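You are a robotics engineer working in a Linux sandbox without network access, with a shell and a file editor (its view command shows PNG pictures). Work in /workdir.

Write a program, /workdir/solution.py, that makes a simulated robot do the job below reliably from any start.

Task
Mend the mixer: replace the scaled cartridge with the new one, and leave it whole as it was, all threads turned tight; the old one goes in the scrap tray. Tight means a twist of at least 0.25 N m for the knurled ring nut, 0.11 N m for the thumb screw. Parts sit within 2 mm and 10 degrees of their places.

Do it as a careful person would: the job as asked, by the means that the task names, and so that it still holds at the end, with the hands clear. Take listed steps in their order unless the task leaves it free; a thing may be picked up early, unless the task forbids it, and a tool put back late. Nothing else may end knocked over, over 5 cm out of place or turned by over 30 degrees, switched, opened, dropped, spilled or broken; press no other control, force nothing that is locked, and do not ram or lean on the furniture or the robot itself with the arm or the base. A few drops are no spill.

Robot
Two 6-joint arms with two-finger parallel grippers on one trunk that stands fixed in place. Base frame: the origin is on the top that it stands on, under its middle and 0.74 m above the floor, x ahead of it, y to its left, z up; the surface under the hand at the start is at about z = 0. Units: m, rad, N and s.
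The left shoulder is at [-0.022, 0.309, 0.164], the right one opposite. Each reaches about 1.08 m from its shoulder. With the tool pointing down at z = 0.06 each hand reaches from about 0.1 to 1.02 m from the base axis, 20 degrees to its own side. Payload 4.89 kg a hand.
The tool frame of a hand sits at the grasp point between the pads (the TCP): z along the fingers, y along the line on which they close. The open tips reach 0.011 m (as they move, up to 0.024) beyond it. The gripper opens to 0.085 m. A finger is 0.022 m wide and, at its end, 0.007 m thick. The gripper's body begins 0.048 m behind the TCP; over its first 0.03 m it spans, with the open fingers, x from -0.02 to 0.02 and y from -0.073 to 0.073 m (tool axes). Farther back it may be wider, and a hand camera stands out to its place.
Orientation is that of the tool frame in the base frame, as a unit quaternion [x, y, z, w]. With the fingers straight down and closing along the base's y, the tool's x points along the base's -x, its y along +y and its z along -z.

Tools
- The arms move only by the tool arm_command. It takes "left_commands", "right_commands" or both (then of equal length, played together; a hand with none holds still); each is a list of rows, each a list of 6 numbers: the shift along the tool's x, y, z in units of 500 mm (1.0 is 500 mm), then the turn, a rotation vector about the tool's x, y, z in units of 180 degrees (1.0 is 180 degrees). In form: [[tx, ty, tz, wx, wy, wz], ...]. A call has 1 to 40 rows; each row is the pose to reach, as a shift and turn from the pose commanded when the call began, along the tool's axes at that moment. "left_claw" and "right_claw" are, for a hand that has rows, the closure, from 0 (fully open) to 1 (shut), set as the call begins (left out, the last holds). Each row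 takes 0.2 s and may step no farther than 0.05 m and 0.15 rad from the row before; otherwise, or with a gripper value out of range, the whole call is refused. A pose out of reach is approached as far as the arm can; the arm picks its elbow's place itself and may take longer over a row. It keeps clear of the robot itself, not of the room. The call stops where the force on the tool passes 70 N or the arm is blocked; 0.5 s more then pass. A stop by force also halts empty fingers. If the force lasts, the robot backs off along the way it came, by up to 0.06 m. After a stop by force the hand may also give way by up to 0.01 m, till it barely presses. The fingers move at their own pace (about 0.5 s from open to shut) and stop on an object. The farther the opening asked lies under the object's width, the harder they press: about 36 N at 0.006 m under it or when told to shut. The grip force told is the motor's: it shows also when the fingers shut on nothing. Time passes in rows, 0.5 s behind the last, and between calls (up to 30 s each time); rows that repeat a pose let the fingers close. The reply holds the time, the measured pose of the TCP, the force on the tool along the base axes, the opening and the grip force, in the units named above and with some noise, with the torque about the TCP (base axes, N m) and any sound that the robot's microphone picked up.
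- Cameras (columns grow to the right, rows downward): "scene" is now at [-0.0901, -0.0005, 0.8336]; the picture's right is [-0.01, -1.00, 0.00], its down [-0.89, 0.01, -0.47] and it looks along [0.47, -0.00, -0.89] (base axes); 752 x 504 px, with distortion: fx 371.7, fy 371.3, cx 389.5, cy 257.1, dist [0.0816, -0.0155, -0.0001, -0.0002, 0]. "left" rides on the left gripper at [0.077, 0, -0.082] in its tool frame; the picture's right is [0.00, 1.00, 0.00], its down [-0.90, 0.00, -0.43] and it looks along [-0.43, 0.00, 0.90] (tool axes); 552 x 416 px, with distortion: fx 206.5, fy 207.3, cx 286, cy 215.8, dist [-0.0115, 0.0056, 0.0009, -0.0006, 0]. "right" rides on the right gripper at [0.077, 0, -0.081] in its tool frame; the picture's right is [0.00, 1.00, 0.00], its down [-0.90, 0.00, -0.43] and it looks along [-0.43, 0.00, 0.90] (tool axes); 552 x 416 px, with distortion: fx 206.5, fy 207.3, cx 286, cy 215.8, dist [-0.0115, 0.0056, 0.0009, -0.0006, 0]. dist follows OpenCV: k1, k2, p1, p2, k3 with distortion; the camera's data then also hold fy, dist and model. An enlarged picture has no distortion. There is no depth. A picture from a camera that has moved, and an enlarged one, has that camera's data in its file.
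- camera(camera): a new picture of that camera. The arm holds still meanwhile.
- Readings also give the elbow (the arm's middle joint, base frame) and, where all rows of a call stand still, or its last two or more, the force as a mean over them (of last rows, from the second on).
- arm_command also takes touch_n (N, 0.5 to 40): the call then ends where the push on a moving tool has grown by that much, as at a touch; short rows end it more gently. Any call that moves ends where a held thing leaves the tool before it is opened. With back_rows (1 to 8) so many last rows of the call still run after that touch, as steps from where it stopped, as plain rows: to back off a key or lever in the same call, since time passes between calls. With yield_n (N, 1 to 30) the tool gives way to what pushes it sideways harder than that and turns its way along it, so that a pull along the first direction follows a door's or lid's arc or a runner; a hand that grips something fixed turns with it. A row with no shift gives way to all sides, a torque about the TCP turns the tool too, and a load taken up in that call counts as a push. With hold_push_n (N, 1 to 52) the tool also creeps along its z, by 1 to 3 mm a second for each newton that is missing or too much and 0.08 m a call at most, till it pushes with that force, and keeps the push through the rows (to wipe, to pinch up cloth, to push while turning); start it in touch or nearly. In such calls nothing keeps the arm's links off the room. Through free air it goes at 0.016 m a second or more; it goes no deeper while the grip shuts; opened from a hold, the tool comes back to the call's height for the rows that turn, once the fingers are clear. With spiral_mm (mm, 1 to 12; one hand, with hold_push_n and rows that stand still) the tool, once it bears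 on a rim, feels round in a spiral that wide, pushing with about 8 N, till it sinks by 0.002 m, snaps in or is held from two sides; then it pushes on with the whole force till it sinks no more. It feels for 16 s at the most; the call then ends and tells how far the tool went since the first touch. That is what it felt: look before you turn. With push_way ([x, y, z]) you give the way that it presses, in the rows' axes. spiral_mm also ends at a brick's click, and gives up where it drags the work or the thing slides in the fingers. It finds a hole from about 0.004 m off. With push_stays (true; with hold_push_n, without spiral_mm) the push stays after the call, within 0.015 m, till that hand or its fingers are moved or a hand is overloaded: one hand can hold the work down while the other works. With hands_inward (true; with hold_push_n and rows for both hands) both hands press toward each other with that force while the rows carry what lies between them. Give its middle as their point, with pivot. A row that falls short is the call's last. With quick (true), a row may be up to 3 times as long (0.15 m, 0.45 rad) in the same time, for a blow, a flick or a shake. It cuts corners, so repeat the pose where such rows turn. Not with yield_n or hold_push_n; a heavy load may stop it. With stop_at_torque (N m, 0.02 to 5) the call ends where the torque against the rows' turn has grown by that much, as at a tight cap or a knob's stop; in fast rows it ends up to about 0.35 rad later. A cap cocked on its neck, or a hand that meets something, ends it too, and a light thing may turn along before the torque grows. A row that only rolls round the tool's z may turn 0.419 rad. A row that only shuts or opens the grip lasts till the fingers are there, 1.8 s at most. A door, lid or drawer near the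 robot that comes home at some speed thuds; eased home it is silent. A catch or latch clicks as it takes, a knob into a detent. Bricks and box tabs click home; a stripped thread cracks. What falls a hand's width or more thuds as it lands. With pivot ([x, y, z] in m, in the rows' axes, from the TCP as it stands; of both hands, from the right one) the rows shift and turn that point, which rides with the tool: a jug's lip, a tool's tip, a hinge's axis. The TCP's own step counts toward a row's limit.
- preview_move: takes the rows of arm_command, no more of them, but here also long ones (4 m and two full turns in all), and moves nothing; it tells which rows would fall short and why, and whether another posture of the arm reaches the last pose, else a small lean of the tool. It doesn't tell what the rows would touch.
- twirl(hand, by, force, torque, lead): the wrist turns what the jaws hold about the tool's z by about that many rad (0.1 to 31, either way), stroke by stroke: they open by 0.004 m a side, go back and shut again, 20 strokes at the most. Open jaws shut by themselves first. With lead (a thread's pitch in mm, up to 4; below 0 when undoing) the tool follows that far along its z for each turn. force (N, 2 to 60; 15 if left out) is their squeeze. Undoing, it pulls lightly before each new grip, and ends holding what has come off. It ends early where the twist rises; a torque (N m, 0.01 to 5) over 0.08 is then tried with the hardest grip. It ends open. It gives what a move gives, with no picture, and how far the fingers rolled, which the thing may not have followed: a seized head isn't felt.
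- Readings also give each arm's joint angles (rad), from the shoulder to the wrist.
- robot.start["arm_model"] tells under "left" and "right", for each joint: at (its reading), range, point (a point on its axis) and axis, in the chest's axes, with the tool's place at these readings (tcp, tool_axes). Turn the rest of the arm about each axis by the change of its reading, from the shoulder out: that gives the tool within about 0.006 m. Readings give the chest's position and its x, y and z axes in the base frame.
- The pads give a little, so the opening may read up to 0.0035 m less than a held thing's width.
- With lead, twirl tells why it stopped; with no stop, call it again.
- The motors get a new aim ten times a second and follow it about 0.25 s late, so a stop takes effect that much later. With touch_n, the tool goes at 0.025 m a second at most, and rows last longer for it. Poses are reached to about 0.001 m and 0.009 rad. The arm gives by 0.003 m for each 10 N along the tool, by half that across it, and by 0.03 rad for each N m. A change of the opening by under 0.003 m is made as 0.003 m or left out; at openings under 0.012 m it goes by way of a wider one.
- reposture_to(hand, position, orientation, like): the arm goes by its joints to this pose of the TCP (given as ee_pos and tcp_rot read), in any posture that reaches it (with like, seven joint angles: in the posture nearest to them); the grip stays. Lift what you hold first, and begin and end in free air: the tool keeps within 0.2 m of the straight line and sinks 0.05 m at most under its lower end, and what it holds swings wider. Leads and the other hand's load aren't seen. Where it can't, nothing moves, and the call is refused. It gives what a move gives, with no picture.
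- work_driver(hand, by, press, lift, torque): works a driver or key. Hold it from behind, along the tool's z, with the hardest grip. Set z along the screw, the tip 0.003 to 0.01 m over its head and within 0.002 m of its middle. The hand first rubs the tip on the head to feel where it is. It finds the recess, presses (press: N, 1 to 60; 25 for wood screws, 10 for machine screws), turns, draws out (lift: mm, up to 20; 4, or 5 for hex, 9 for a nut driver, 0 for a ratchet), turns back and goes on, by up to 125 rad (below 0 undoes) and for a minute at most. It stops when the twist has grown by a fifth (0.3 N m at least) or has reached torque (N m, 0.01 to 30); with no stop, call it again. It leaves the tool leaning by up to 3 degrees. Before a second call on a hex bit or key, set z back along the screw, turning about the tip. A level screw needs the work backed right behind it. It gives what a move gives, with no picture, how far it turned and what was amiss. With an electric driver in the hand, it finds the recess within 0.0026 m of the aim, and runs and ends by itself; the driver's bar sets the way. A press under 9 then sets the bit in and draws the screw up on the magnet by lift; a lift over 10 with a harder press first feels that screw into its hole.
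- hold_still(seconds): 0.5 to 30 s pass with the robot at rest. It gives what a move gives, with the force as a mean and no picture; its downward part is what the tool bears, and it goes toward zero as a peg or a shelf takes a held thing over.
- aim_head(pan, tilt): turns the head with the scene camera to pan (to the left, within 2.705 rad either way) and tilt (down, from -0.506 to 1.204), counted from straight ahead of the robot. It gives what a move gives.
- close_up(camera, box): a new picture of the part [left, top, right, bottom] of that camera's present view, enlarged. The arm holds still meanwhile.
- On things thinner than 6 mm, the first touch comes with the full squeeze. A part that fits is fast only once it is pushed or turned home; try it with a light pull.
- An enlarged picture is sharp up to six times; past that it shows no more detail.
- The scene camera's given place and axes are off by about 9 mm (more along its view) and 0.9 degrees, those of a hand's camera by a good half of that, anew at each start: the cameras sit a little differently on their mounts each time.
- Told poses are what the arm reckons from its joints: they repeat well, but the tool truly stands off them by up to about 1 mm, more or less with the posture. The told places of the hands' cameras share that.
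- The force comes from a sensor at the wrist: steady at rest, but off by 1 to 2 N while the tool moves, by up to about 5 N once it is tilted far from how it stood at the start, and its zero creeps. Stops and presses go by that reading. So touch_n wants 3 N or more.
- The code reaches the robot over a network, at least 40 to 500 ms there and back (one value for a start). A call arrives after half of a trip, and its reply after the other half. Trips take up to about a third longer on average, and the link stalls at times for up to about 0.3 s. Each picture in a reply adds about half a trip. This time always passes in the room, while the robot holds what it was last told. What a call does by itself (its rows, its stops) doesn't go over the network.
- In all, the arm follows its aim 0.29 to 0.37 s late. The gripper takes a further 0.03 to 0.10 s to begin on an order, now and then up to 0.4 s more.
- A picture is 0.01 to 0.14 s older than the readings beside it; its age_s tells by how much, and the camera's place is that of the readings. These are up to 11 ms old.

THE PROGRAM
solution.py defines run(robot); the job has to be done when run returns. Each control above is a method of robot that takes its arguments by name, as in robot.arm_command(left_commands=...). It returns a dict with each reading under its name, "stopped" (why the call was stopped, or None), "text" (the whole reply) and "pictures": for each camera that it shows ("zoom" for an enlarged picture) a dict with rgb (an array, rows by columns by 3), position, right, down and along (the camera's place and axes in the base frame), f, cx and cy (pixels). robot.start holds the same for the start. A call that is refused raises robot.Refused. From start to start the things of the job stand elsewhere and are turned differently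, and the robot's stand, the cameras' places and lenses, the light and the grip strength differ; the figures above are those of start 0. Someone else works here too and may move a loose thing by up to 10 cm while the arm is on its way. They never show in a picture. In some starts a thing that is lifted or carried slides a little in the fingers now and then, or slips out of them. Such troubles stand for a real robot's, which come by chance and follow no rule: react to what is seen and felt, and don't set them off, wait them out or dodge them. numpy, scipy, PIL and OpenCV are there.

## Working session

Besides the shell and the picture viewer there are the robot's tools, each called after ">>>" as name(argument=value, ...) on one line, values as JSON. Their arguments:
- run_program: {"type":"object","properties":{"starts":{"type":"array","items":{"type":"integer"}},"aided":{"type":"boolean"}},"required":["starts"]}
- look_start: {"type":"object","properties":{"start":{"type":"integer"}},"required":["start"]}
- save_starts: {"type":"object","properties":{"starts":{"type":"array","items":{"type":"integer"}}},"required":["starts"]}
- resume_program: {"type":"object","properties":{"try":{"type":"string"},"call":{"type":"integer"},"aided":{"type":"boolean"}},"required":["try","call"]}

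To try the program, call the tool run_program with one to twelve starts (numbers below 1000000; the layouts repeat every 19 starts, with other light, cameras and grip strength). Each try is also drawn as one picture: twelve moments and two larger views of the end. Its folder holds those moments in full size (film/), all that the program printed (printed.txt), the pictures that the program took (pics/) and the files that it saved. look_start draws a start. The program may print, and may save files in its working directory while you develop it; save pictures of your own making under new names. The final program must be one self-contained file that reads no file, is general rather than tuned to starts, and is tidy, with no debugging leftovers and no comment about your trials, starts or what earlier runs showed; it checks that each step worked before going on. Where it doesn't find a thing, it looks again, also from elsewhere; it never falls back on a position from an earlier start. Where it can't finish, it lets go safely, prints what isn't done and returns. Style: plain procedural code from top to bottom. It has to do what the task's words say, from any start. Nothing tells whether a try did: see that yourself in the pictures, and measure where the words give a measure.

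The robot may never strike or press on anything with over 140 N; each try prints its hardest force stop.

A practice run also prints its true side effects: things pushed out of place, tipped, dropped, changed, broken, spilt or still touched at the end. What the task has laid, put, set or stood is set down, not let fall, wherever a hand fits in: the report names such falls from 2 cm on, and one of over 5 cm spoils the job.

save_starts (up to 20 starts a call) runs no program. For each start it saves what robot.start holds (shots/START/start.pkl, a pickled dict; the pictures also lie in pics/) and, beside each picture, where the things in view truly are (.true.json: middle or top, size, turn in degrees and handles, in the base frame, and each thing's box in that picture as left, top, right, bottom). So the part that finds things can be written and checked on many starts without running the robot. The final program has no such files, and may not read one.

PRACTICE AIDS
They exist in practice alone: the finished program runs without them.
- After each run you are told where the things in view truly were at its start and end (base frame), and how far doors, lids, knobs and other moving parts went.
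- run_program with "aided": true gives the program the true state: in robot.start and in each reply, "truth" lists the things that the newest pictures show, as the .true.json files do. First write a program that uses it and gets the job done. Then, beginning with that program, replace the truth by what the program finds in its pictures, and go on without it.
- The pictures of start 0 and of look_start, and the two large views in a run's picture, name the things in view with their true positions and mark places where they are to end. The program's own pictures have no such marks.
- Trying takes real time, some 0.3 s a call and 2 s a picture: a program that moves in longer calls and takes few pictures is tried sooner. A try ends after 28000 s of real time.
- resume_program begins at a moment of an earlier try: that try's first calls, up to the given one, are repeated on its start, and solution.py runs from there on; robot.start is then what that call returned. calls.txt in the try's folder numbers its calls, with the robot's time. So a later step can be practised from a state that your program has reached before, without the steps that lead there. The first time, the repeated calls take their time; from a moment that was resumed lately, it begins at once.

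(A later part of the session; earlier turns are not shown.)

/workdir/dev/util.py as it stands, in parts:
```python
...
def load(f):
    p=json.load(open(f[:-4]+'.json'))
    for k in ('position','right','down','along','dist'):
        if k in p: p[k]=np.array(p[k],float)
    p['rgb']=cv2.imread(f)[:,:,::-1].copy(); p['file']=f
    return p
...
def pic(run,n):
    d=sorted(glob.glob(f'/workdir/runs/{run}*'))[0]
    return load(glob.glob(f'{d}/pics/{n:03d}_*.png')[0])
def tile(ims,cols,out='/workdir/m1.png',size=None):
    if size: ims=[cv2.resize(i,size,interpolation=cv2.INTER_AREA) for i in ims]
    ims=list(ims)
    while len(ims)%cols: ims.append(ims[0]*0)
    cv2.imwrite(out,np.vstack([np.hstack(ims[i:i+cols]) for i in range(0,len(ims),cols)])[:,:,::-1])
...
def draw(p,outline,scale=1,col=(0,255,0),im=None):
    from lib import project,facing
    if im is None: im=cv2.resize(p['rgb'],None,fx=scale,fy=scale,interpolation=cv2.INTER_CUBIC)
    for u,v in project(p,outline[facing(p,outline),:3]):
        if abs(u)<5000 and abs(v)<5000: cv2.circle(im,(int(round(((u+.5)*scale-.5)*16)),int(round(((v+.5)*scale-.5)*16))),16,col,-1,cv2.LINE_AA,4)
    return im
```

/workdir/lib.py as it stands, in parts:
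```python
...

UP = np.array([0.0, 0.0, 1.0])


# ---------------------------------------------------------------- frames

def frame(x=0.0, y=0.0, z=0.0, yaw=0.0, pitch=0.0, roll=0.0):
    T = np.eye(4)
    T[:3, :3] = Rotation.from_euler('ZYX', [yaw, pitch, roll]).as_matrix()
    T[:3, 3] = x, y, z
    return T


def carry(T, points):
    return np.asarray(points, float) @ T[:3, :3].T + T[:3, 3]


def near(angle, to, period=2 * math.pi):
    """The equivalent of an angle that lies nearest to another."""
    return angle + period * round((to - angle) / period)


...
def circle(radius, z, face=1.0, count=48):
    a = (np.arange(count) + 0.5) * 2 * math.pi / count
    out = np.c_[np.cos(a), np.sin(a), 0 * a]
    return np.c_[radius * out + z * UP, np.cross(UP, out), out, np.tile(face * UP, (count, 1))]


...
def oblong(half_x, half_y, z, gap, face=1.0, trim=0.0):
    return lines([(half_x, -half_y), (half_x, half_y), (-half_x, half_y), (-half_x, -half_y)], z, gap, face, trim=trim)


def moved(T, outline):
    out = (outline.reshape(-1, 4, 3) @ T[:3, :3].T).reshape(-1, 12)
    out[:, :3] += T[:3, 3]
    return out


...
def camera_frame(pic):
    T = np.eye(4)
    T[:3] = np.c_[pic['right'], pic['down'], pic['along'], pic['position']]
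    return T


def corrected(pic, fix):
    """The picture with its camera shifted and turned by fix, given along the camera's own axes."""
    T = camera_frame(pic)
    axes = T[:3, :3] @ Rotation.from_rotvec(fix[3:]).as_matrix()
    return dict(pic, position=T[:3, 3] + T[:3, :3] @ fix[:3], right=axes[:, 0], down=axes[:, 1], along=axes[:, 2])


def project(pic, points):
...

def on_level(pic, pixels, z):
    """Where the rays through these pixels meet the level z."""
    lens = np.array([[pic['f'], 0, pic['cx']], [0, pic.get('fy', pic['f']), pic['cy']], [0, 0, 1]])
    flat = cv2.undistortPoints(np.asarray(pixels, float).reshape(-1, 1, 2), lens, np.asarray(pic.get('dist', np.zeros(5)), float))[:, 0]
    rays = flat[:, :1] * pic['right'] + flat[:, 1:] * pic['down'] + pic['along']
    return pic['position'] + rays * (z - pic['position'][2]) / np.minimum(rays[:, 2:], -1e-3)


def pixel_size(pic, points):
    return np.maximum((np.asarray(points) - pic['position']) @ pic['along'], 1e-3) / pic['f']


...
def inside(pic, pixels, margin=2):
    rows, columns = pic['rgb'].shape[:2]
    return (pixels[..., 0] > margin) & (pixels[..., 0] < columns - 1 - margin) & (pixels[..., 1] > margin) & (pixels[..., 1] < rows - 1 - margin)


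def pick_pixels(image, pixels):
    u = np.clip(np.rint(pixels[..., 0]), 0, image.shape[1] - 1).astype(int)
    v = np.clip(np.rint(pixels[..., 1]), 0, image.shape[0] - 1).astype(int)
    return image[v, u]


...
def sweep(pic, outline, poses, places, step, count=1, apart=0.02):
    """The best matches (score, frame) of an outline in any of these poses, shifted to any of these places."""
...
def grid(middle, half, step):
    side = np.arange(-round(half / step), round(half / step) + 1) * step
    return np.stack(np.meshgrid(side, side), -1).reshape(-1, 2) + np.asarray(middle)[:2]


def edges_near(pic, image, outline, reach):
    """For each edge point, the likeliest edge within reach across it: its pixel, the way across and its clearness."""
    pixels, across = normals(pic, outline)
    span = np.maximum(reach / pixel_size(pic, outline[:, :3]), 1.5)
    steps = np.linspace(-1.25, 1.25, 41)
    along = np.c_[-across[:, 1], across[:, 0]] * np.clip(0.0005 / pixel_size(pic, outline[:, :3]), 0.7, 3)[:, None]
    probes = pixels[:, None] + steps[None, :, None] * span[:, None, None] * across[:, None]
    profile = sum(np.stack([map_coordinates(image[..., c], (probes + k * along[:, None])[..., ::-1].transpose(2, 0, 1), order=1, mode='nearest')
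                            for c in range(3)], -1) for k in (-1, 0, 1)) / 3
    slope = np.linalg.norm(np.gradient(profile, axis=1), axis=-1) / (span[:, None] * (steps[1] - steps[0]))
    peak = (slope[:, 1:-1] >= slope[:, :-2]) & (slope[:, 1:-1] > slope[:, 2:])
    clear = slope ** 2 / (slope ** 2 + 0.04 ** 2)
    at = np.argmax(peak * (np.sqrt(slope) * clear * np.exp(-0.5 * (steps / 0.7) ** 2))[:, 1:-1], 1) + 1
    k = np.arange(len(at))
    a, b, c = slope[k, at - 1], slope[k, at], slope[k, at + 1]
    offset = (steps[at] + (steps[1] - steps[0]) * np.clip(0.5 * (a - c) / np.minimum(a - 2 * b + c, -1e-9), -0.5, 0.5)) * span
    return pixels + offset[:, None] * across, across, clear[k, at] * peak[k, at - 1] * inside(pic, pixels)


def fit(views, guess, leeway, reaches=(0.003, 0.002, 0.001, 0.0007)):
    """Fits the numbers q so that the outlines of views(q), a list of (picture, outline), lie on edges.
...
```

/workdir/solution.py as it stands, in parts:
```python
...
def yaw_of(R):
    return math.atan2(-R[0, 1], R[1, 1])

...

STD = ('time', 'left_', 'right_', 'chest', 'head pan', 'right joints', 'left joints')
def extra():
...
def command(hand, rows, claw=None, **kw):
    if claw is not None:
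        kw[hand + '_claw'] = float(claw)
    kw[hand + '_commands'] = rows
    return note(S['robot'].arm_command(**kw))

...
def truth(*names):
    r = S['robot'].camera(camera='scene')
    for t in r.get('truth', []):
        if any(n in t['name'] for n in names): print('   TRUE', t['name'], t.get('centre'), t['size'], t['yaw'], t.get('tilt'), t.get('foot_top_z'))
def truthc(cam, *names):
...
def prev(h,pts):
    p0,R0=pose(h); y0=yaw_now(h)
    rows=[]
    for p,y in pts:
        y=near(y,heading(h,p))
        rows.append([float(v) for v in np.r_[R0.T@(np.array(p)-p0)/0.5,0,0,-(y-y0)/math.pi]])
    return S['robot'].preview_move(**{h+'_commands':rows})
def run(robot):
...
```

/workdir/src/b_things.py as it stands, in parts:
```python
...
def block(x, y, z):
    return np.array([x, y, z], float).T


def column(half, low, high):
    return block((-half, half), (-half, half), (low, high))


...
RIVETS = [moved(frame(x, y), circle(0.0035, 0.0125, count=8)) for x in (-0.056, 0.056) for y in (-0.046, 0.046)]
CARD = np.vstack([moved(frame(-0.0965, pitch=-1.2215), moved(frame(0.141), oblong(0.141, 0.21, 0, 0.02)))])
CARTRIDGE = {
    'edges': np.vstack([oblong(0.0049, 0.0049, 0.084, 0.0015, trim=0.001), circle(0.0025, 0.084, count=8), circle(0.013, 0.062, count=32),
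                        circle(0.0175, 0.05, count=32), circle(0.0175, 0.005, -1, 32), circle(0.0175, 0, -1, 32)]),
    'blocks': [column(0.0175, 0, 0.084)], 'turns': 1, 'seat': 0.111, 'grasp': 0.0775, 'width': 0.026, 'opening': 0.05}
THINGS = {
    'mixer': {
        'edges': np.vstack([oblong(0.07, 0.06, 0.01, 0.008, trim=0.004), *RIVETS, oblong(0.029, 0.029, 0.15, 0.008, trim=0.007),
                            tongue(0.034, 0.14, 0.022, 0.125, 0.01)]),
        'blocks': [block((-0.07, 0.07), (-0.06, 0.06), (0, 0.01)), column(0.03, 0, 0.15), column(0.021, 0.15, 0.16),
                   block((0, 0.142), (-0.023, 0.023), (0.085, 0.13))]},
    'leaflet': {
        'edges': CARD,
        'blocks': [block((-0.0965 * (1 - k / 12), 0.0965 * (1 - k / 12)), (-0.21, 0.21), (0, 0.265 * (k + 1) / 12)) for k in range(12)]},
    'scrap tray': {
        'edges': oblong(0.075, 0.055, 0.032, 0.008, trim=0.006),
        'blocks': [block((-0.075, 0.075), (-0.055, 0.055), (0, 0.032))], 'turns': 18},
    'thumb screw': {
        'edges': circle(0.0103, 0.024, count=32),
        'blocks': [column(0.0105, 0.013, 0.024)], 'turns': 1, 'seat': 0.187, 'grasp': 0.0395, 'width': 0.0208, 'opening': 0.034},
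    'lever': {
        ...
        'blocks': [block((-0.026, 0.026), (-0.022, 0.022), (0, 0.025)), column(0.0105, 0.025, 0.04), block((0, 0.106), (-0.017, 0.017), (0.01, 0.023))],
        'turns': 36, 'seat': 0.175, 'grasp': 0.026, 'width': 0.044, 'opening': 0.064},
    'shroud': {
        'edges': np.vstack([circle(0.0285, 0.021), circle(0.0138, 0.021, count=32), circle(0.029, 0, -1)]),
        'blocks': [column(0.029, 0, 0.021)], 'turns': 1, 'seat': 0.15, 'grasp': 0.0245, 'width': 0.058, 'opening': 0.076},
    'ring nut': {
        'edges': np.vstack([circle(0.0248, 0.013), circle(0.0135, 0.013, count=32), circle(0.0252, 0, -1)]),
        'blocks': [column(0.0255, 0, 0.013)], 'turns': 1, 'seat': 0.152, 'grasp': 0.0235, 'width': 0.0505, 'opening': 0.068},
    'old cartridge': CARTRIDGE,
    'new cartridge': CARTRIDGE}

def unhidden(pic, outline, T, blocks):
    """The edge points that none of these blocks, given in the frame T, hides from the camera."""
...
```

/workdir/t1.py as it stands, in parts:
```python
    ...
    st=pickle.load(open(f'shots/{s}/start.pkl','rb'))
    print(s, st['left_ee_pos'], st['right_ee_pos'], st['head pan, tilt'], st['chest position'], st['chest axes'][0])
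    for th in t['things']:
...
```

View /workdir/m1.png

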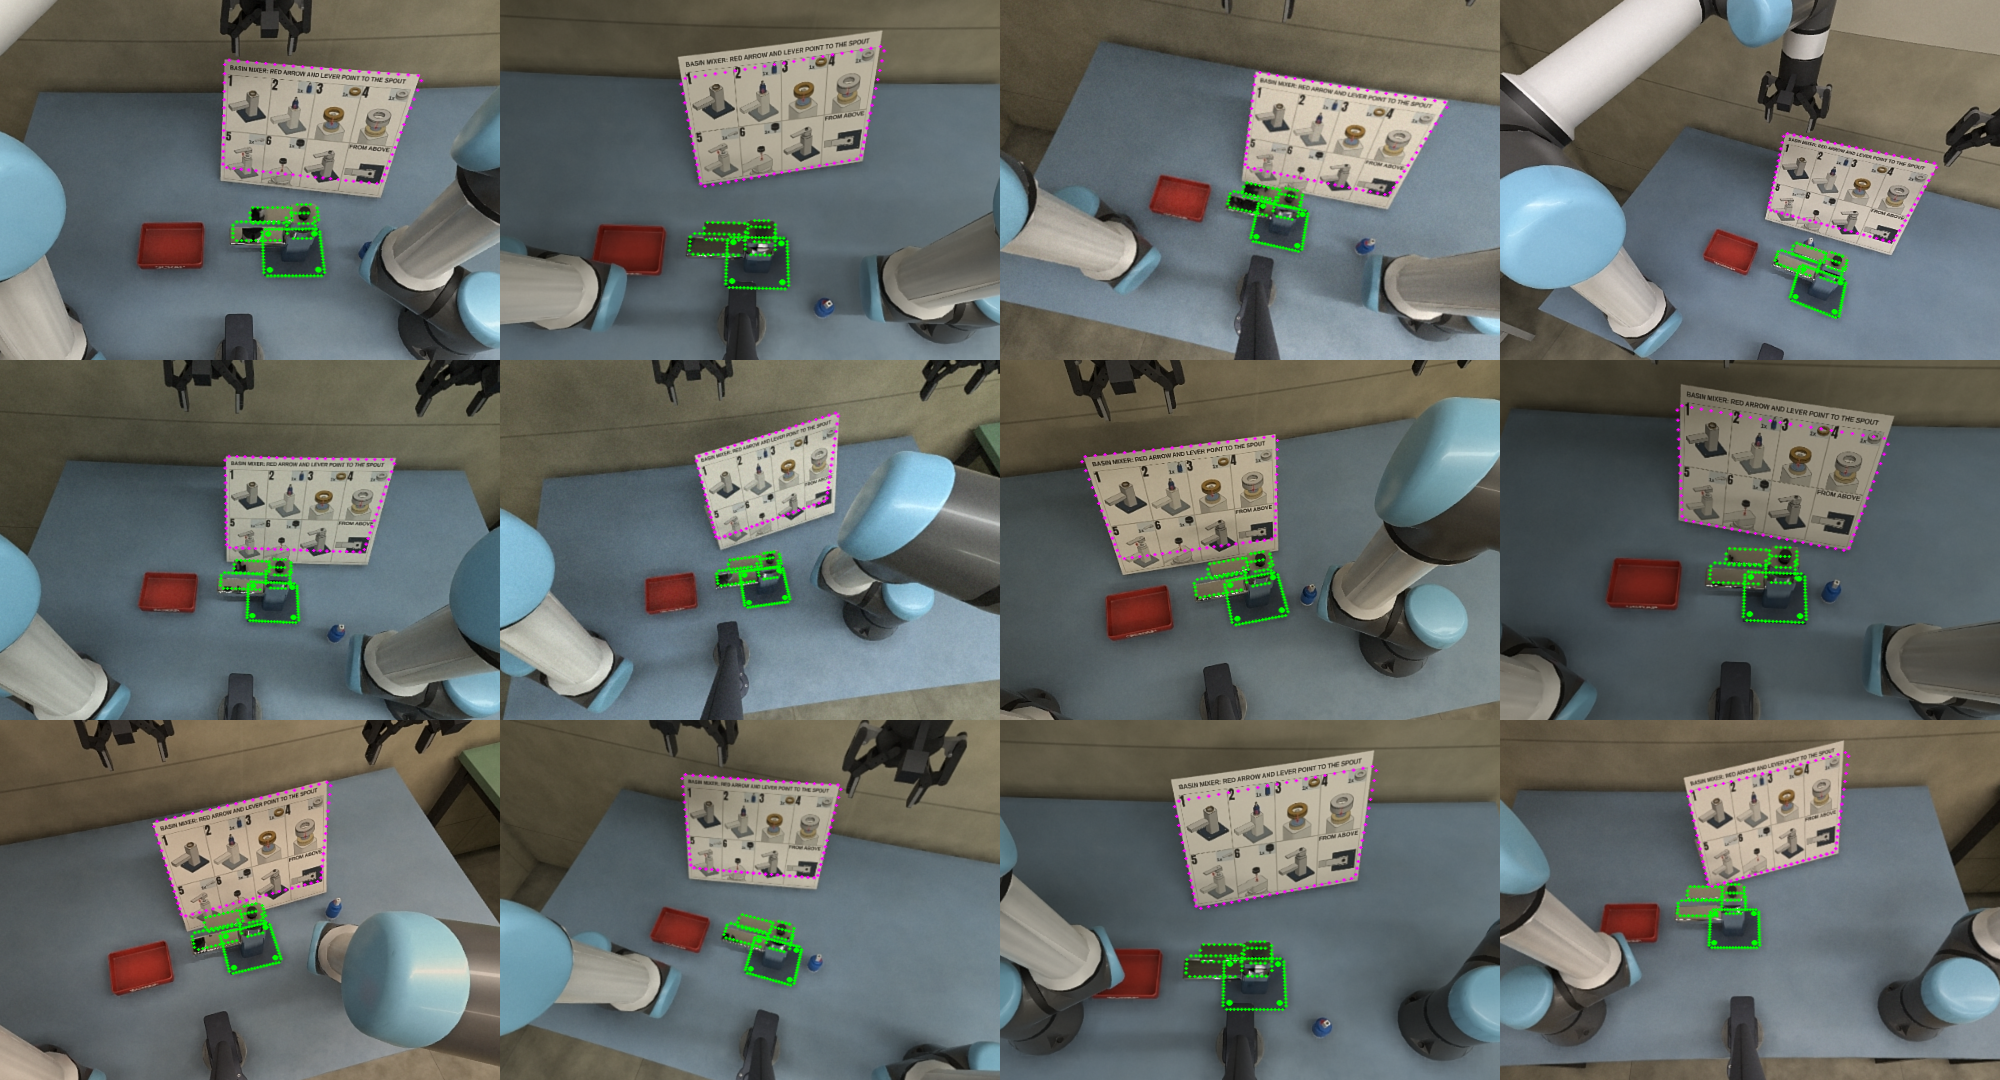

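```bash
cd /workdir && cat > t5.py <<'EOF'
import sys,time,pickle; sys.path.insert(0,'dev')
from util import *; from lib import *
np.set_printoptions(precision=3,suppress=True,linewidth=160)
def card(g):
    L=math.hypot(g[1]-g[0],g[2]); o=oblong(0.15,0.21,0,0.02); o[:,0]=(o[:,0]+0.15)*L/0.3; o[:,1]*=g[3]/0.21
    return moved(frame(g[0],pitch=-math.atan2(g[2],g[1]-g[0])),o)
V=[]
for s in range(19):
    for c in ('scene','left','right'):
        T={t['name']:t for t in json.load(open(f'shots/{s}/pics/000_{c}.true.json'))['things']}
        if 'leaflet' not in T: continue
        V.append((load(f'shots/{s}/pics/000_{c}.png'),frame(*T['leaflet']['centre'][:2],0,math.radians(T['leaflet']['yaw']+90)),c))
q,sh=fit(lambda q:[(p,moved(T,card(q))) for p,T,c in V],[-0.085,0.045,0.265,0.21],[0.03]*4,(0.04,0.03,0.02,0.015,0.01,0.01))
print(q,sh)
ims=[cv2.resize(draw(p,moved(T,card(q))),(552,416)) for p,T,c in V[:9]]
p=pic('023_start7',0) if 0 else None
tile(ims,3)
EOF
time python3 t5.py
```

```text
[-0.097  0.052  0.268  0.21 ] 0.20660287309531686
real	0m5.346s
user	0m5.292s
sys	0m0.205s
```

View /workdir/m1.png

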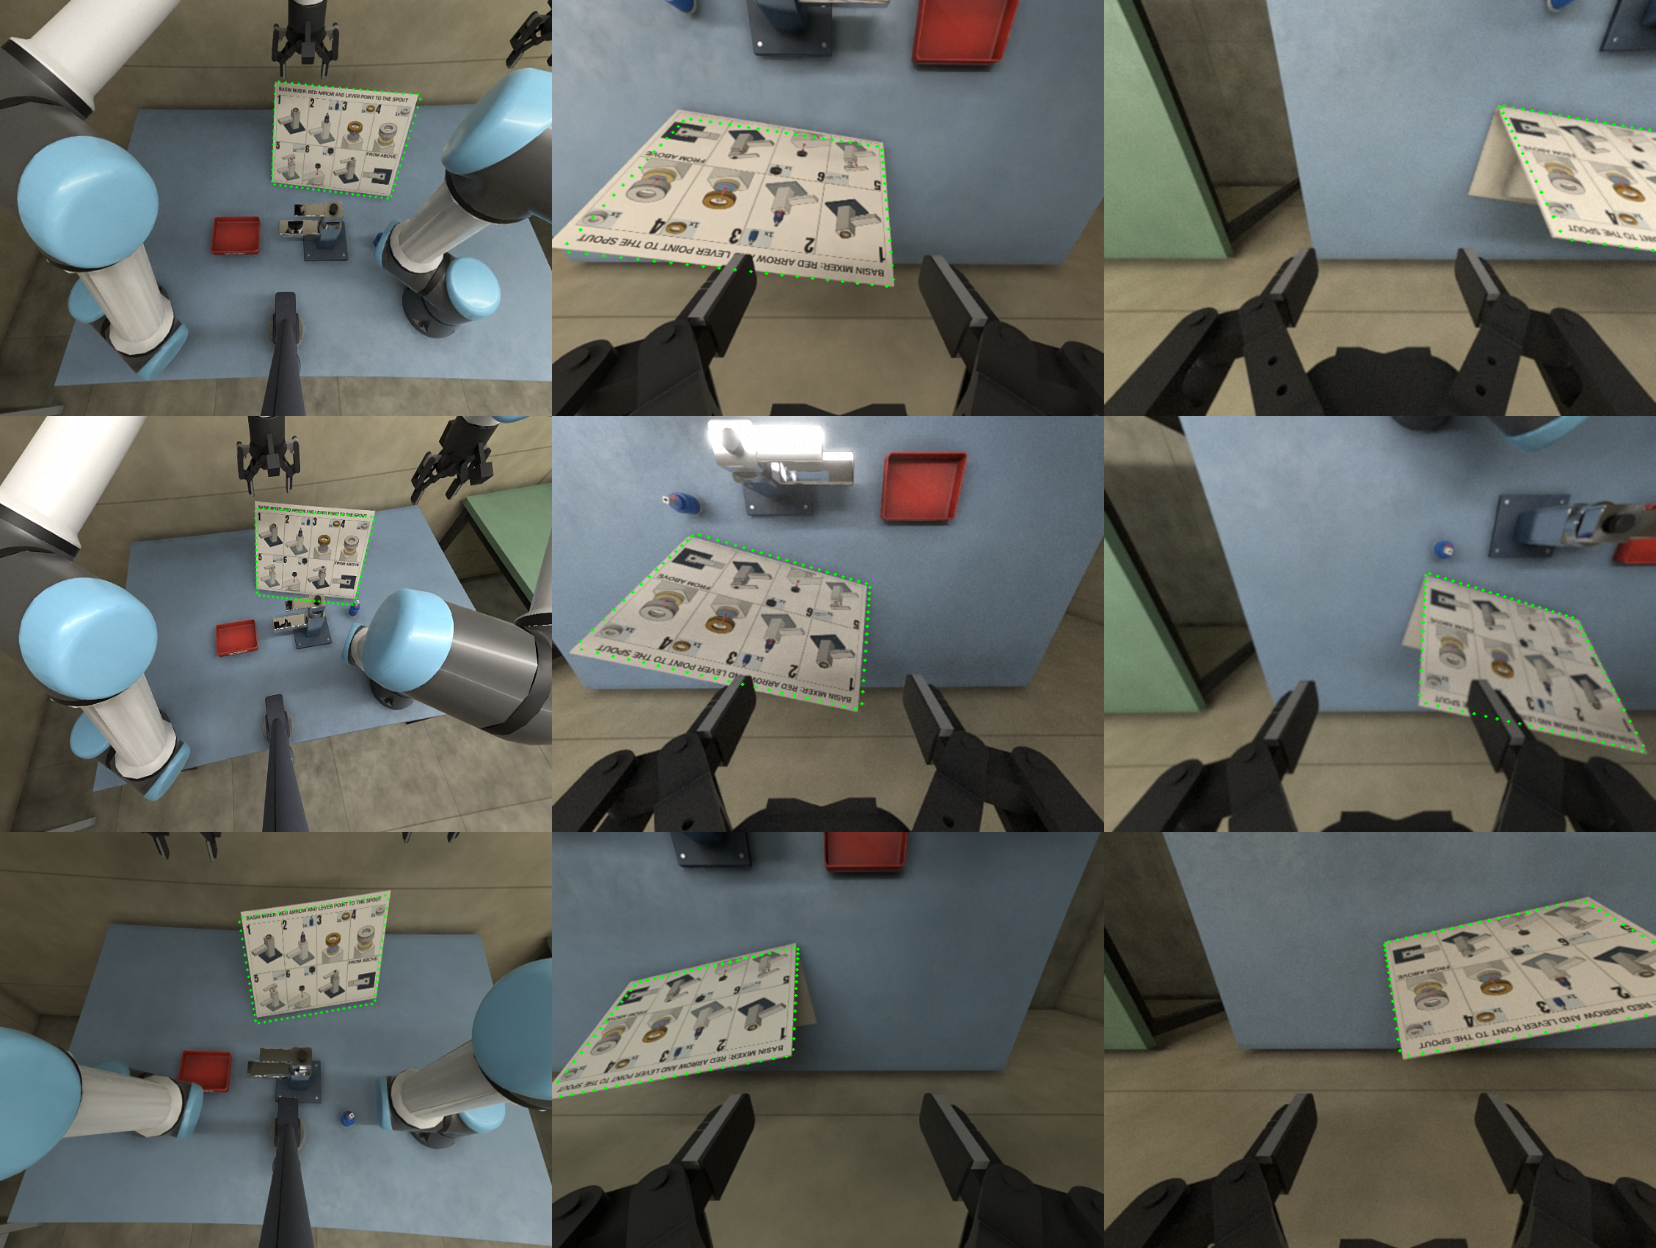

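```bash
cd /workdir && python3 - <<'EOF'
s=open('src/a_vision.py').read()
s=s.replace('''def near(angle''','''def yaw_of(T):
    return math.atan2(-T[0, 1], T[1, 1])


def near(angle''')
s=s.replace('''UP = np.array([0.0, 0.0, 1.0])
''','''UP = np.array([0.0, 0.0, 1.0])
FLIP = np.diag([-1.0, 1.0, -1.0, 1.0])

state = {}  # the robot, its last reading, its cameras' mounts and what it holds
where = {}  # the frames of the things that are not in a hand


class Setback(Exception):
    """A step did not work."""
''')
i=s.index("def on_level("); j=s.index("def pixel_size(")
s=s[:i]+s[j:]
s=s.replace('''def edges_near(''','''def search(pic, outline, z, places, step, yaws):
    """The best match (score, frame) of an upright outline: a rough sweep, then a fine one round its best few."""
    turns = (yaws[1] - yaws[0]) * np.linspace(-0.6, 0.6, 5) if len(yaws) > 1 else [0]
    rough = sweep(pic, outline[::2], [frame(z=z, yaw=yaw) for yaw in yaws], places, step, 5, 3 * step)
    fine = [sweep(pic, outline, [frame(z=z, yaw=yaw_of(T) + turn) for turn in turns], grid(T[:2, 3], step, step / 3), step / 3)[0] for _, T in rough]
    return max(fine, key=lambda match: match[0])


def coloured(pic, colour):
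    r, g, b = cv2.GaussianBlur(pic['rgb'].astype(np.float32), (0, 0), 0.8).transpose(2, 0, 1) + 4
    return {'red': (r > 1.7 * g) & (r > 1.5 * b), 'blue': (b > 2.1 * r) & (b > 1.35 * g) & (b > 45), 'brass': (r > 2.2 * b) & (g > 1.6 * b) & (r > g),
            'table': (b > 1.08 * r) & (b < 2 * r) & (g > r) & (g > 45)}[colour]


def edges_near(''')
open('src/a_vision.py','w').write(s)
s=open('src/b_things.py').read()
s=s.replace("CARD = np.vstack([moved(frame(-0.0965, pitch=-1.2215), moved(frame(0.141), oblong(0.141, 0.21, 0, 0.02)))])\n","")
s=s.replace("'edges': CARD,","'edges': moved(frame(-0.022, 0, 0.133, pitch=-1.055), oblong(0.1525, 0.21, 0, 0.02)),")
s=s.replace("[block((-0.0965 * (1 - k / 12), 0.0965 * (1 - k / 12)), (-0.21, 0.21), (0, 0.265 * (k + 1) / 12)) for k in range(12)]","[block((0.0125 * k - 0.097, 0.097), (-0.21, 0.21), (0, 0.0222 * (k + 1))) for k in range(12)]")
s=s.replace("'turns': 18}","'turns': 36, 'colour': 'red'}")
s=s.replace("'turns': 1, 'seat': 0.111, 'grasp': 0.0775, 'width': 0.026, 'opening': 0.05}","'turns': 1,\n    'seat': 0.111, 'entry': 0.049, 'push': 15, 'grasp': 0.0775, 'width': 0.026, 'opening': 0.05}")
s=s.replace("'turns': 1, 'seat': 0.187, 'grasp': 0.0395, 'width': 0.0208, 'opening': 0.034}","'turns': 1,\n        'seat': 0.187, 'grasp': 0.0395, 'width': 0.0208, 'opening': 0.034, 'pitch': 0.0008, 'thread': 0.0032, 'drag': 0.06, 'twists': (0.2, 0.16, 0.13)}")
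s=s.replace("'turns': 36, 'seat': 0.175, 'grasp'","'turns': 36, 'seat': 0.175, 'entry': 0.021, 'push': 10, 'grasp'")
s=s.replace("'turns': 1, 'seat': 0.15, 'grasp'","'turns': 1,\n        'seat': 0.15, 'entry': 0.015, 'push': 22, 'grasp'")
s=s.replace("'turns': 1, 'seat': 0.152, 'grasp': 0.0235, 'width': 0.0505, 'opening': 0.068}","'turns': 1, 'colour': 'brass',\n        'seat': 0.152, 'entry': 0.013, 'push': 6, 'grasp': 0.0235, 'width': 0.0505, 'opening': 0.066,\n        'pitch': 0.0015, 'thread': 0.0045, 'drag': 0.12, 'twists': (0.38, 0.33, 0.28)}")
s=s.replace("'new cartridge': CARTRIDGE}","'new cartridge': dict(CARTRIDGE, colour='blue')}")
s+='''

def room(balls, without=()):
    """The least gap between any of these balls (x, y, z, radius) and the things on the table."""
    gaps = [1.0]
    for name in where.keys() - set(without):
        centres = carry(np.linalg.inv(where[name]), balls[:, :3])
        for low, high in THINGS[name]['blocks']:
            gaps.append((np.linalg.norm(np.maximum(np.maximum(low - centres, centres - high), 0), axis=1) - balls[:, 3]).min())
    return min(gaps)


def sole(name, T):
    """Small balls that cover the undersides of a part in the frame T."""
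    points = [(x, y, low[2]) for low, high in THINGS[name]['blocks']
              for x in np.linspace(low[0], high[0], 2 + int((high[0] - low[0]) / 0.02)) for y in np.linspace(low[1], high[1], 3)]
    return np.c_[carry(T, points), np.zeros(len(points))]


def seat(name):
    return where['mixer'] @ frame(z=THINGS[name]['seat'])


def on_mixer(name):
    return name in where and where[name][2, 3] > 0.1
'''
open('src/b_things.py','w').write(s)
EOF
cat > src/c_motion.py <<'EOF'


# ---------------------------------------------------------------- the arms
# A stand is a downward tool pose about an arm's base: heading, reach, height and yaw.

SIDE = {'left': 1.0, 'right': -1.0}
OFFSET = 0.1345  # how far the tool passes beside the arm's first axis
PARKED = {'left': (0.5, 0.45, 0.4, 0.5), 'right': (-2.5, 0.5, 0.4, -2.5)}
STILL = [0.0] * 6
STROKE = 5.6


def call(control, **arguments):
    reply = getattr(state['robot'], control)(**arguments)
    if 'left_ee_pos' in reply:
        state['reading'] = reply
    return reply


def read(hand, what):
    return np.array(state['reading'][f'{hand}_{what}'], float)


def tool(hand):
    T = frame(*read(hand, 'ee_pos'))
    T[:3, :3] = Rotation.from_quat(read(hand, 'tcp_rot')).as_matrix()
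    return T


def stand_at(hand, place, yaw=None):
    away = np.asarray(place[:2]) - state['bases'][hand]
    radius = max(np.linalg.norm(away), OFFSET)
    heading = math.atan2(away[1], away[0]) + SIDE[hand] * math.asin(OFFSET / radius)
    return np.array([heading, math.sqrt(radius ** 2 - OFFSET ** 2), place[2], heading if yaw is None else near(yaw, heading)])


def stand_now(hand):
    joints = read(hand, 'joint angles')
    return np.r_[stand_at(hand, read(hand, 'ee_pos'))[:3], near(yaw_of(tool(hand)), SIDE[hand] * (joints[6] - joints[0]))]


def stand_frame(hand, stand):
    heading, reach, z, yaw = stand
    return frame(*state['bases'][hand], z, heading) @ frame(reach, -SIDE[hand] * OFFSET, 0, yaw - heading) @ FLIP


def arm_balls(hand, T, opening):
    """Balls that cover the fingers, the gripper, its camera and the wrist, with the tool at T."""
    half = opening / 2
    fingers = [(0, side * y, z, radius) for side in (-1, 1)
               for y, z, radius in ((half + 0.003, 0.012, 0.012), (half + 0.006, -0.008, 0.013), (half + 0.014, -0.032, 0.018), (0.05, -0.064, 0.024))]
    gripper = np.array(fingers + [(0, 0, -0.09, 0.04), (0, 0, -0.14, 0.045), (0, 0, -0.2, 0.045), (0.077, 0, -0.09, 0.035)])
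    wrist = np.array([(0, 0, 0, 0.05), (-0.1, 0, 0, 0.05), (-0.1, 0.07, 0, 0.05), (-0.1, 0.14, 0, 0.05), (-0.2, 0.13, 0.03, 0.05), (-0.3, 0.13, 0.06, 0.055)])
    joint = frame(*carry(T, (0, 0, -0.242)), stand_at(hand, T[:3, 3])[0])
    return np.r_[np.c_[carry(T, gripper[:, :3]), gripper[:, 3]], np.c_[carry(joint, wrist[:, :3] * (1, SIDE[hand], 1)), wrist[:, 3]]]


def order(hand, rows, opening=None, **options):
    """One arm command. Raises a Setback where the arm runs into something or loses what it holds."""
    options[hand + '_commands'] = [[float(value) for value in row] for row in rows]
    if opening is not None:
        options[hand + '_claw'] = 1 - opening / 0.085
    stopped = call('arm_command', **options)['stopped'] or ''
    if state['held'] and state['held']['hand'] == hand and not holds(hand, state['held']['name']):
        name = let_go()
        raise Setback(f'the {name} slipped out of the fingers')
    if stopped and 'asked' not in stopped and 'spiral_mm' not in options:
        raise Setback(stopped)
    return bool(stopped)


def holds(hand, name):
    return -0.004 < read(hand, 'width') - THINGS[name]['width'] < 0.003


def let_go():
    """Notes that the held part has left the hand, and where."""
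    held, state['held'] = state['held'], None
    where[held['name']] = tool(held['hand']) @ held['grasp']
    return held['name']


def jaws(hand, opening):
    order(hand, [STILL] * 2, opening)


def play(hand, frames, opening=None, **options):
    """Leads the tool through these frames. Tells whether a touch ended it."""
    while frames:
        rows = []
        for T in np.linalg.inv(tool(hand)) @ np.array(frames[:40]):
            rows.append(np.r_[T[:3, 3] / 0.5, Rotation.from_matrix(T[:3, :3]).as_rotvec() / math.pi])
            if np.linalg.norm(rows[-1][3:]) > 0.94:
                break
        if order(hand, rows, opening, **options):
            return True
        frames = frames[len(rows):]
    return False


def straight(start, end, step):
    shift, turn = end[:3, 3] - start[:3, 3], Rotation.from_matrix(end[:3, :3] @ start[:3, :3].T).as_rotvec()
    count = max(1, math.ceil(np.linalg.norm(shift) / step), math.ceil(np.linalg.norm(turn) / 0.12))
    frames = [frame(*(start[:3, 3] + shift * k / count)) for k in range(1, count + 1)]
    for k, T in enumerate(frames, 1):
        T[:3, :3] = Rotation.from_rotvec(turn * k / count).as_matrix() @ start[:3, :3]
    return frames


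def arc(hand, start, end):
    turn, out, up, roll = np.abs(end - start)
    count = math.ceil(max(math.hypot(turn * max(start[1], end[1]), out + turn * OFFSET, up) / 0.042, roll / 0.14) - 0.05)
    return [stand_frame(hand, start + (end - start) * k / count) for k in range(1, count + 1)]


def travel(hand, end, opening=None):
    """Goes up as far as needed to pass over everything, round the arm's base and down to a stand."""
    start, held = stand_now(hand), state['held']
    end = np.array(end, float)
    for z in np.arange(max(start[2], end[2]), 0.6, 0.015):
        over = [np.r_[stand[:2], z, stand[3]] for stand in (start, end)]
        across = [stand_frame(hand, over[0])] + arc(hand, *over)
        balls = [arm_balls(hand, T, max(read(hand, 'width'), opening or 0)) for T in across]
        balls += [sole(held['name'], T @ held['grasp']) for T in across if held and held['hand'] == hand]
        short = np.linalg.norm(across[-1][:2, 3] - across[0][:2, 3]) < 0.03
        if room(np.vstack(balls)) > (0.004 if short else 0.025):
            break
    goal = stand_frame(hand, end)
    play(hand, straight(tool(hand), across[0], 0.04) + across[1:] + arc(hand, over[1], end) + [goal], opening)
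    if np.linalg.norm(read(hand, 'ee_pos') - goal[:3, 3]) > 0.005:
        raise Setback(f'the {hand} hand cannot reach where it should go')


def in_reach(hand, end):
    start, back = stand_now(hand), np.linalg.inv(tool(hand))
    stands = [np.r_[stand[:2], 0.33, stand[3]] for stand in np.linspace(start, end, 5)] + [end]
    rows = [[*map(float, (back @ stand_frame(hand, stand))[:3, 3] / 0.5), 0.0, 0.0, float(start[3] - stand[3]) / math.pi] for stand in stands]
    return 'every row is in reach' in call('preview_move', **{hand + '_commands': rows})['text']


def lower(hand, goal, gentle=0.0, beyond=0.0):
    """Feels its way down to the frame goal, slowly over the last part. Returns how far over it the tool ended."""
    start = tool(hand)
    height = start[2, 3] - goal[2, 3]
    top, slow, end = frame(z=max(height - 0.004, gentle)) @ goal, frame(z=gentle) @ goal, frame(z=-beyond) @ goal
    frames = straight(start, top, 0.004) + straight(top, slow, 0.005) + straight(slow, end, 0.0015)
    play(hand, frames, touch_n=4)
    return read(hand, 'ee_pos')[2] - goal[2, 3]


def rows_for(rise, roll, count):
    return [[0, 0, -rise * k / count / 0.5, 0, 0, roll * k / count / math.pi] for k in range(1, count + 1)]


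def lift(hand, height, opening=None):
    order(hand, rows_for(height, 0, math.ceil(height / 0.012)), opening)


def bring_to_centre(hand):
    """Shuts the jaws on a part of the mixer, and lets the hand follow its pull until it bears no more sideways."""
    before = tool(hand)
    jaws(hand, 0)
    pull = (np.linalg.inv(before) @ tool(hand))[1, 3]
    if abs(pull) > 0.0006:
        order(hand, [[0, pull / 0.5, 0, 0, 0, 0]] * 2)
EOF
cat > src/d_finding.py <<'EOF'


# ---------------------------------------------------------------- finding things

def begin(robot):
    state.update(robot=robot, reading=robot.start, held=None, bases={}, cameras={}, fixes={}, aligned=set())
    where.clear()
    for hand in SIDE:
        state['bases'][hand] = np.array(robot.start['arm_model'][hand]['point'][0][:2])
        state['fixes'][hand] = np.zeros(6)
        pic = robot.start['pictures'][hand]
        state['cameras'][hand] = pic, np.linalg.inv(tool(hand)) @ camera_frame(pic)


def picture(camera):
    return corrected(call('camera', camera=camera)['pictures'][camera], state['fixes'].get(camera, np.zeros(6)))


def close_up(hand, point, half):
    """An enlarged picture of what lies within half of a point."""
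    pic, mount = state['cameras'][hand]
    T = tool(hand) @ mount
    pic = corrected(dict(pic, right=T[:3, 0], down=T[:3, 1], along=T[:3, 2], position=T[:3, 3]), state['fixes'][hand])
    size = np.array(pic['rgb'].shape[1::-1])
    span = size * np.clip(half / pixel_size(pic, point) / size[1], 0.09, 0.5)
    middle = np.clip(project(pic, point), span, size - span)
    box = [int(value) for value in np.r_[middle - span, middle + span]]
    return corrected(call('close_up', camera=hand, box=box)['pictures']['zoom'], state['fixes'][hand])


def mixer_shape():
    """The outline and the blocks of the mixer as it now stands, in its own frame."""
    top = [name for name in ('lever', 'thumb screw') if name not in where or on_mixer(name)] if 'shroud' not in where or on_mixer('lever') else []
    edges = [THINGS['mixer']['edges']] + [moved(frame(z=THINGS[name]['seat']), THINGS[name]['edges']) for name in top]
    return np.vstack(edges), THINGS['mixer']['blocks'] + [box + THINGS[name]['seat'] * UP for name in top for box in THINGS[name]['blocks'][::2]]


def align_camera(hand):
    """Looks at the mixer from four sides, which tells both how the hand's camera sits and where the mixer stands."""
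    edges, blocks = mixer_shape()
    T = where['mixer']
    travel(hand, stand_at(hand, T[:3, 3] + 0.34 * UP) + (0, 0, 0, 2.4), 0.085)
    score, T = search(picture(hand), edges, 0, grid(T[:2, 3], 0.06, 0.006), 0.006, yaw_of(T) + np.radians([-8, 0, 8]))
    if score < 0.2:
        raise Setback('the mixer is not where it seemed to be')
    pics, places = [], []
    for turn in (2.4, 0.8, -0.8, -2.4):
        travel(hand, stand_at(hand, T[:3, 3] + 0.275 * UP) + (0, 0, 0, turn))
        pics.append(close_up(hand, T[:3, 3] + 0.16 * UP, 0.085))
        places.append(search(pics[-1], edges, 0, grid(T[:2, 3], 0.021, 0.003), 0.003, [yaw_of(T)])[1][:2, 3])
    T = frame(*np.mean(places, 0), 0, yaw_of(T))
    shown = [edges[unhidden(pic, moved(T, edges), T, blocks)] for pic in pics]
    q, share = fit(lambda q: [(corrected(pic, q[:6]), moved(frame(q[6], q[7], 0, q[8]), part)) for pic, part in zip(pics, shown)],
                   [0] * 6 + [*T[:2, 3], yaw_of(T)], [0.004, 0.004, 0.01, 0.01, 0.01, 0.01, 0.01, 0.01, 0.05], (0.008, 0.005, 0.003, 0.002, 0.001, 0.001))
    if share < 0.35:
        raise Setback('the pictures of the mixer do not agree')
    state['fixes'][hand] = state['fixes'][hand] + q[:6]
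    state['aligned'].add(hand)
    return frame(q[6], q[7], 0, q[8])


def spot(pic, name, places, step, avoid=()):
    """Looks for a loose thing standing at one of these places, and notes where it is."""
    thing = THINGS[name]
    middles = np.c_[places, np.full(len(places), 0.5 * thing['blocks'][0][1, 2])]
    pixels = project(pic, middles)
    likely = inside(pic, pixels) & unhidden(pic, middles, where['leaflet'], THINGS['leaflet']['blocks'])
    if 'colour' in thing:
        width = 3 + 2 * int(0.014 / np.median(pixel_size(pic, middles)))
        likely &= pick_pixels(cv2.dilate(coloured(pic, thing['colour']).astype(np.uint8), np.ones((width, width))), pixels) > 0
    for place in avoid:
        likely &= np.linalg.norm(places - place, axis=1) > 0.025
    if not likely.any():
        return False
    score, T = search(pic, thing['edges'], 0, places[likely], step, np.arange(thing['turns']) * 2 * math.pi / thing['turns'])
    if score > 0.25:
        where[name] = T
    return score > 0.25


def table_places(step):
    return np.stack(np.meshgrid(np.arange(-0.1, 0.75, step), np.arange(-0.7, 0.7, step)), -1).reshape(-1, 2)


def seek(name, avoid=()):
    """Looks for a loose thing: round where it was, then with the head, then with the hand from several places."""
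    last = where.pop(name, None)
    if last is not None:
        stand = stand_at('left', last[:3, 3])
        travel('left', (stand[0], np.clip(stand[1], 0.3, 0.7), 0.3, stand[0]))
        if spot(picture('left'), name, grid(last[:2, 3], 0.14, 0.005), 0.005, avoid):
            return
    travel('left', PARKED['left'])
    if spot(picture('scene'), name, table_places(0.006), 0.006, avoid):
        return
    for heading, reach in ((0.0, 0.4), (-0.6, 0.35), (-0.6, 0.6), (-0.95, 0.72), (-1.25, 0.6)):
        travel('left', (heading, reach, 0.36, heading))
        if spot(picture('left'), name, table_places(0.006), 0.006, avoid):
            return
    raise Setback(f'the {name} is nowhere to be seen')


def survey():
    where.clear()
    for hand in ('right', 'left'):
        travel(hand, PARKED[hand])
    call('aim_head', pan=0.0, tilt=1.15)
    pic = state['overview'] = picture('scene')
    places = table_places(0.012)
    ahead = places[(places[:, 0] > 0.08) & (abs(places[:, 1]) < 0.5)]
    score, rough = search(pic, mixer_shape()[0], 0, ahead, 0.012, np.arange(24) * math.pi / 12)
    card_score, card = search(pic, THINGS['leaflet']['edges'], 0, table_places(0.02), 0.02, np.radians(np.arange(-48, 49, 8)))
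    if min(score, card_score) < 0.2:
        raise Setback('the mixer and its leaflet are not to be seen')
    where.update({'mixer': rough, 'leaflet': card})
    where.update({name: seat(name) for name in ('thumb screw', 'lever', 'shroud', 'ring nut', 'old cartridge')})
    loose = ['scrap tray', 'new cartridge']
    for name in loose:
        spot(pic, name, table_places(0.006), 0.006)
    mixer = align_camera('left')
    for name in where:
        where[name] = mixer @ frame(z=THINGS[name].get('seat', 0)) if name == 'mixer' or on_mixer(name) else frame(*(mixer - rough)[:3, 3]) @ where[name]
    for name in loose:
        if name not in where and not spot(picture('left'), name, table_places(0.006), 0.006):
            seek(name)


def turned_to_arrow(pic, T):
    """Of the four ways that a cartridge's square stem allows, the one in which its red arrow points along x."""
    arrow = np.array([(x, y * (0.0125 - x), 0.062) for x in np.linspace(0.0062, 0.0105, 5) for y in np.linspace(-0.55, 0.55, 5)])
    red, ways, scores = coloured(pic, 'red'), [T @ frame(yaw=k * math.pi / 2) for k in range(4)], []
    for way in ways:
        points = carry(way, arrow)
        points = points[unhidden(pic, points + 0.003 * UP, way, [column(0.007, 0.066, 0.087)])]
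        scores.append(2 * pick_pixels(red, project(pic, points)).sum() - len(points))
    return ways[int(np.argmax(scores))]


def measure(hand, name):
    """Measures a part that stands on the table near where it is thought to be. Tells whether it is there."""
    thing, T = THINGS[name], where[name]
    pic = close_up(hand, carry(T, thing['edges'][:, :3].mean(0)), 0.07)
    yaws = np.radians(np.arange(0, 90, 10)) if 'cartridge' in name else yaw_of(T) + np.radians([-10, 0, 10] if name == 'lever' else [0])
    T = search(pic, thing['edges'], 0, grid(T[:2, 3], 0.027, 0.003), 0.003, yaws)[1]
    q, share = fit(lambda q: [(pic, moved(T @ frame(*q), thing['edges']))], [0] * 4, [0.003, 0.003, 0.0003, 0.1], (0.002, 0.001, 0.0007))
    if share > 0.35:
        where[name] = turned_to_arrow(pic, T @ frame(*q)) if 'cartridge' in name else T @ frame(*q)
    return share > 0.35


def measure_on_mixer(hand, name):
    """The frame of the topmost part in that of its seat, or None if it is not seen there."""
    edges, T = THINGS[name]['edges'], seat(name)
    pic = close_up(hand, carry(T, edges[:, :3].mean(0)), 0.06 if name == 'lever' else 0.045)
    rise = sweep(pic, edges, [frame(z=T[2, 3] + z, yaw=yaw_of(T)) for z in np.arange(-0.002, 0.012, 0.001)], T[None, :2, 3], 0.0015)[0][1][2, 3] - T[2, 3]
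    q, share = fit(lambda q: [(pic, moved(T @ frame(*q), edges))], [0, 0, rise, 0, 0, 0], [0.0004, 0.0004, 0.003, 0.05, 0.01, 0.01], (0.002, 0.001, 0.0007))
    if share < 0.3:
        return None
    return np.linalg.inv(T) @ turned_to_arrow(pic, T @ frame(*q)) if 'cartridge' in name else frame(*q)


def measure_in_hand():
    """Measures how the held part lies in the jaws: it may have slid along the pads or turned between them."""
    held = state['held']
    edges, T = THINGS[held['name']]['edges'], tool(held['hand'])
    pic = close_up(held['hand'], carry(T @ held['grasp'], edges[:, :3].mean(0)), 0.06 if held['name'] == 'lever' else 0.05)
    pads = frame(z=0.01)

    def lying(q):
        return T @ pads @ frame(*q[:3], 0, q[3]) @ np.linalg.inv(pads) @ held['grasp'] @ frame(yaw=q[4])

    trials = [(x, 0, z, pitch, 0) for x in np.arange(-0.009, 0.01, 0.0015) for z in np.arange(-0.006, 0.01, 0.003) for pitch in np.arange(-0.3, 0.31, 0.1)]
    poses = [lying(trial) for trial in trials]
    best = sweep(pic, edges[::2], poses, np.zeros((1, 2)), 0.002)[0][1]
    guess = trials[int(np.argmin([abs(pose - best).sum() for pose in poses]))]
    leeway = [0.003, 0.0003, 0.003, 0.1, 0.1 if 'cartridge' in held['name'] else 1e-4]
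    q, share = max((fit(lambda q: [(pic, moved(lying(q), edges))], start, leeway, (0.002, 0.0015, 0.001, 0.0007)) for start in ([0] * 5, guess)), key=lambda r: r[1])
    if share > 0.3:
        held['grasp'] = np.linalg.inv(T) @ lying(q)
    return share > 0.3
EOF
cat > src/e_job.py <<'EOF'


# ---------------------------------------------------------------- taking and setting down

def grasp_stand(hand, name, T, turns=None, check=True):
    """The stand with most room round the arm in which the hand grasps a part at T, or None."""
    thing, now, options = THINGS[name], stand_now(hand), []
    if turns is None:
        turns = (0, math.pi) if name == 'lever' else now[3] - yaw_of(T) + np.arange(24) * math.pi / 12
    for turn in turns:
        stand = stand_at(hand, T[:3, 3] + thing['grasp'] * UP, yaw_of(T) + turn)
        seated = stand_at('left', where['mixer'][:3, 3], yaw_of(where['mixer']) + turn)
        gap = room(arm_balls(hand, stand_frame(hand, stand), thing['opening']), [name, 'thumb screw'])
        if gap > 0.008 and abs(stand[3] - stand[0]) < 2.85 and (name not in ('lever', 'new cartridge') or abs(seated[3] - seated[0]) < 2.8):
            options.append((min(gap, 0.04) - 0.003 * abs(stand[3] - stand[0] - now[3] + now[0]), tuple(stand)))
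    for _, stand in sorted(options, reverse=True)[:12:2 if len(options) > 6 else 1]:
        if not check or in_reach(hand, np.array(stand)):
            return np.array(stand)
    return None


def grasp(hand, name, goal):
    """Lowers the open hand round a part and shuts it."""
    if lower(hand, goal) > 0.003:
        lift(hand, 0.03)
        raise Setback(f'the fingers met something on the way to the {name}')
    if on_mixer(name):
        bring_to_centre(hand)
    else:
        jaws(hand, 0)
    if not holds(hand, name):
        jaws(hand, THINGS[name]['opening'])
        lift(hand, 0.04)
        raise Setback(f'the fingers did not get the {name}')


def note_held(hand, name):
    relative = np.linalg.inv(tool(hand)) @ where.pop(name)
    relative[1, 3] = 0
    state['held'] = {'hand': hand, 'name': name, 'grasp': relative}


def take_from_table(hand, name):
    """Picks a part off the table. Tells whether this hand could get at it."""
    thing, avoid, measured = THINGS[name], [], False
    for _ in range(10):
        if name not in where:
            seek(name, avoid)
        stand = grasp_stand(hand, name, where[name])
        if stand is None:
            return False
        goal = stand_frame(hand, stand)
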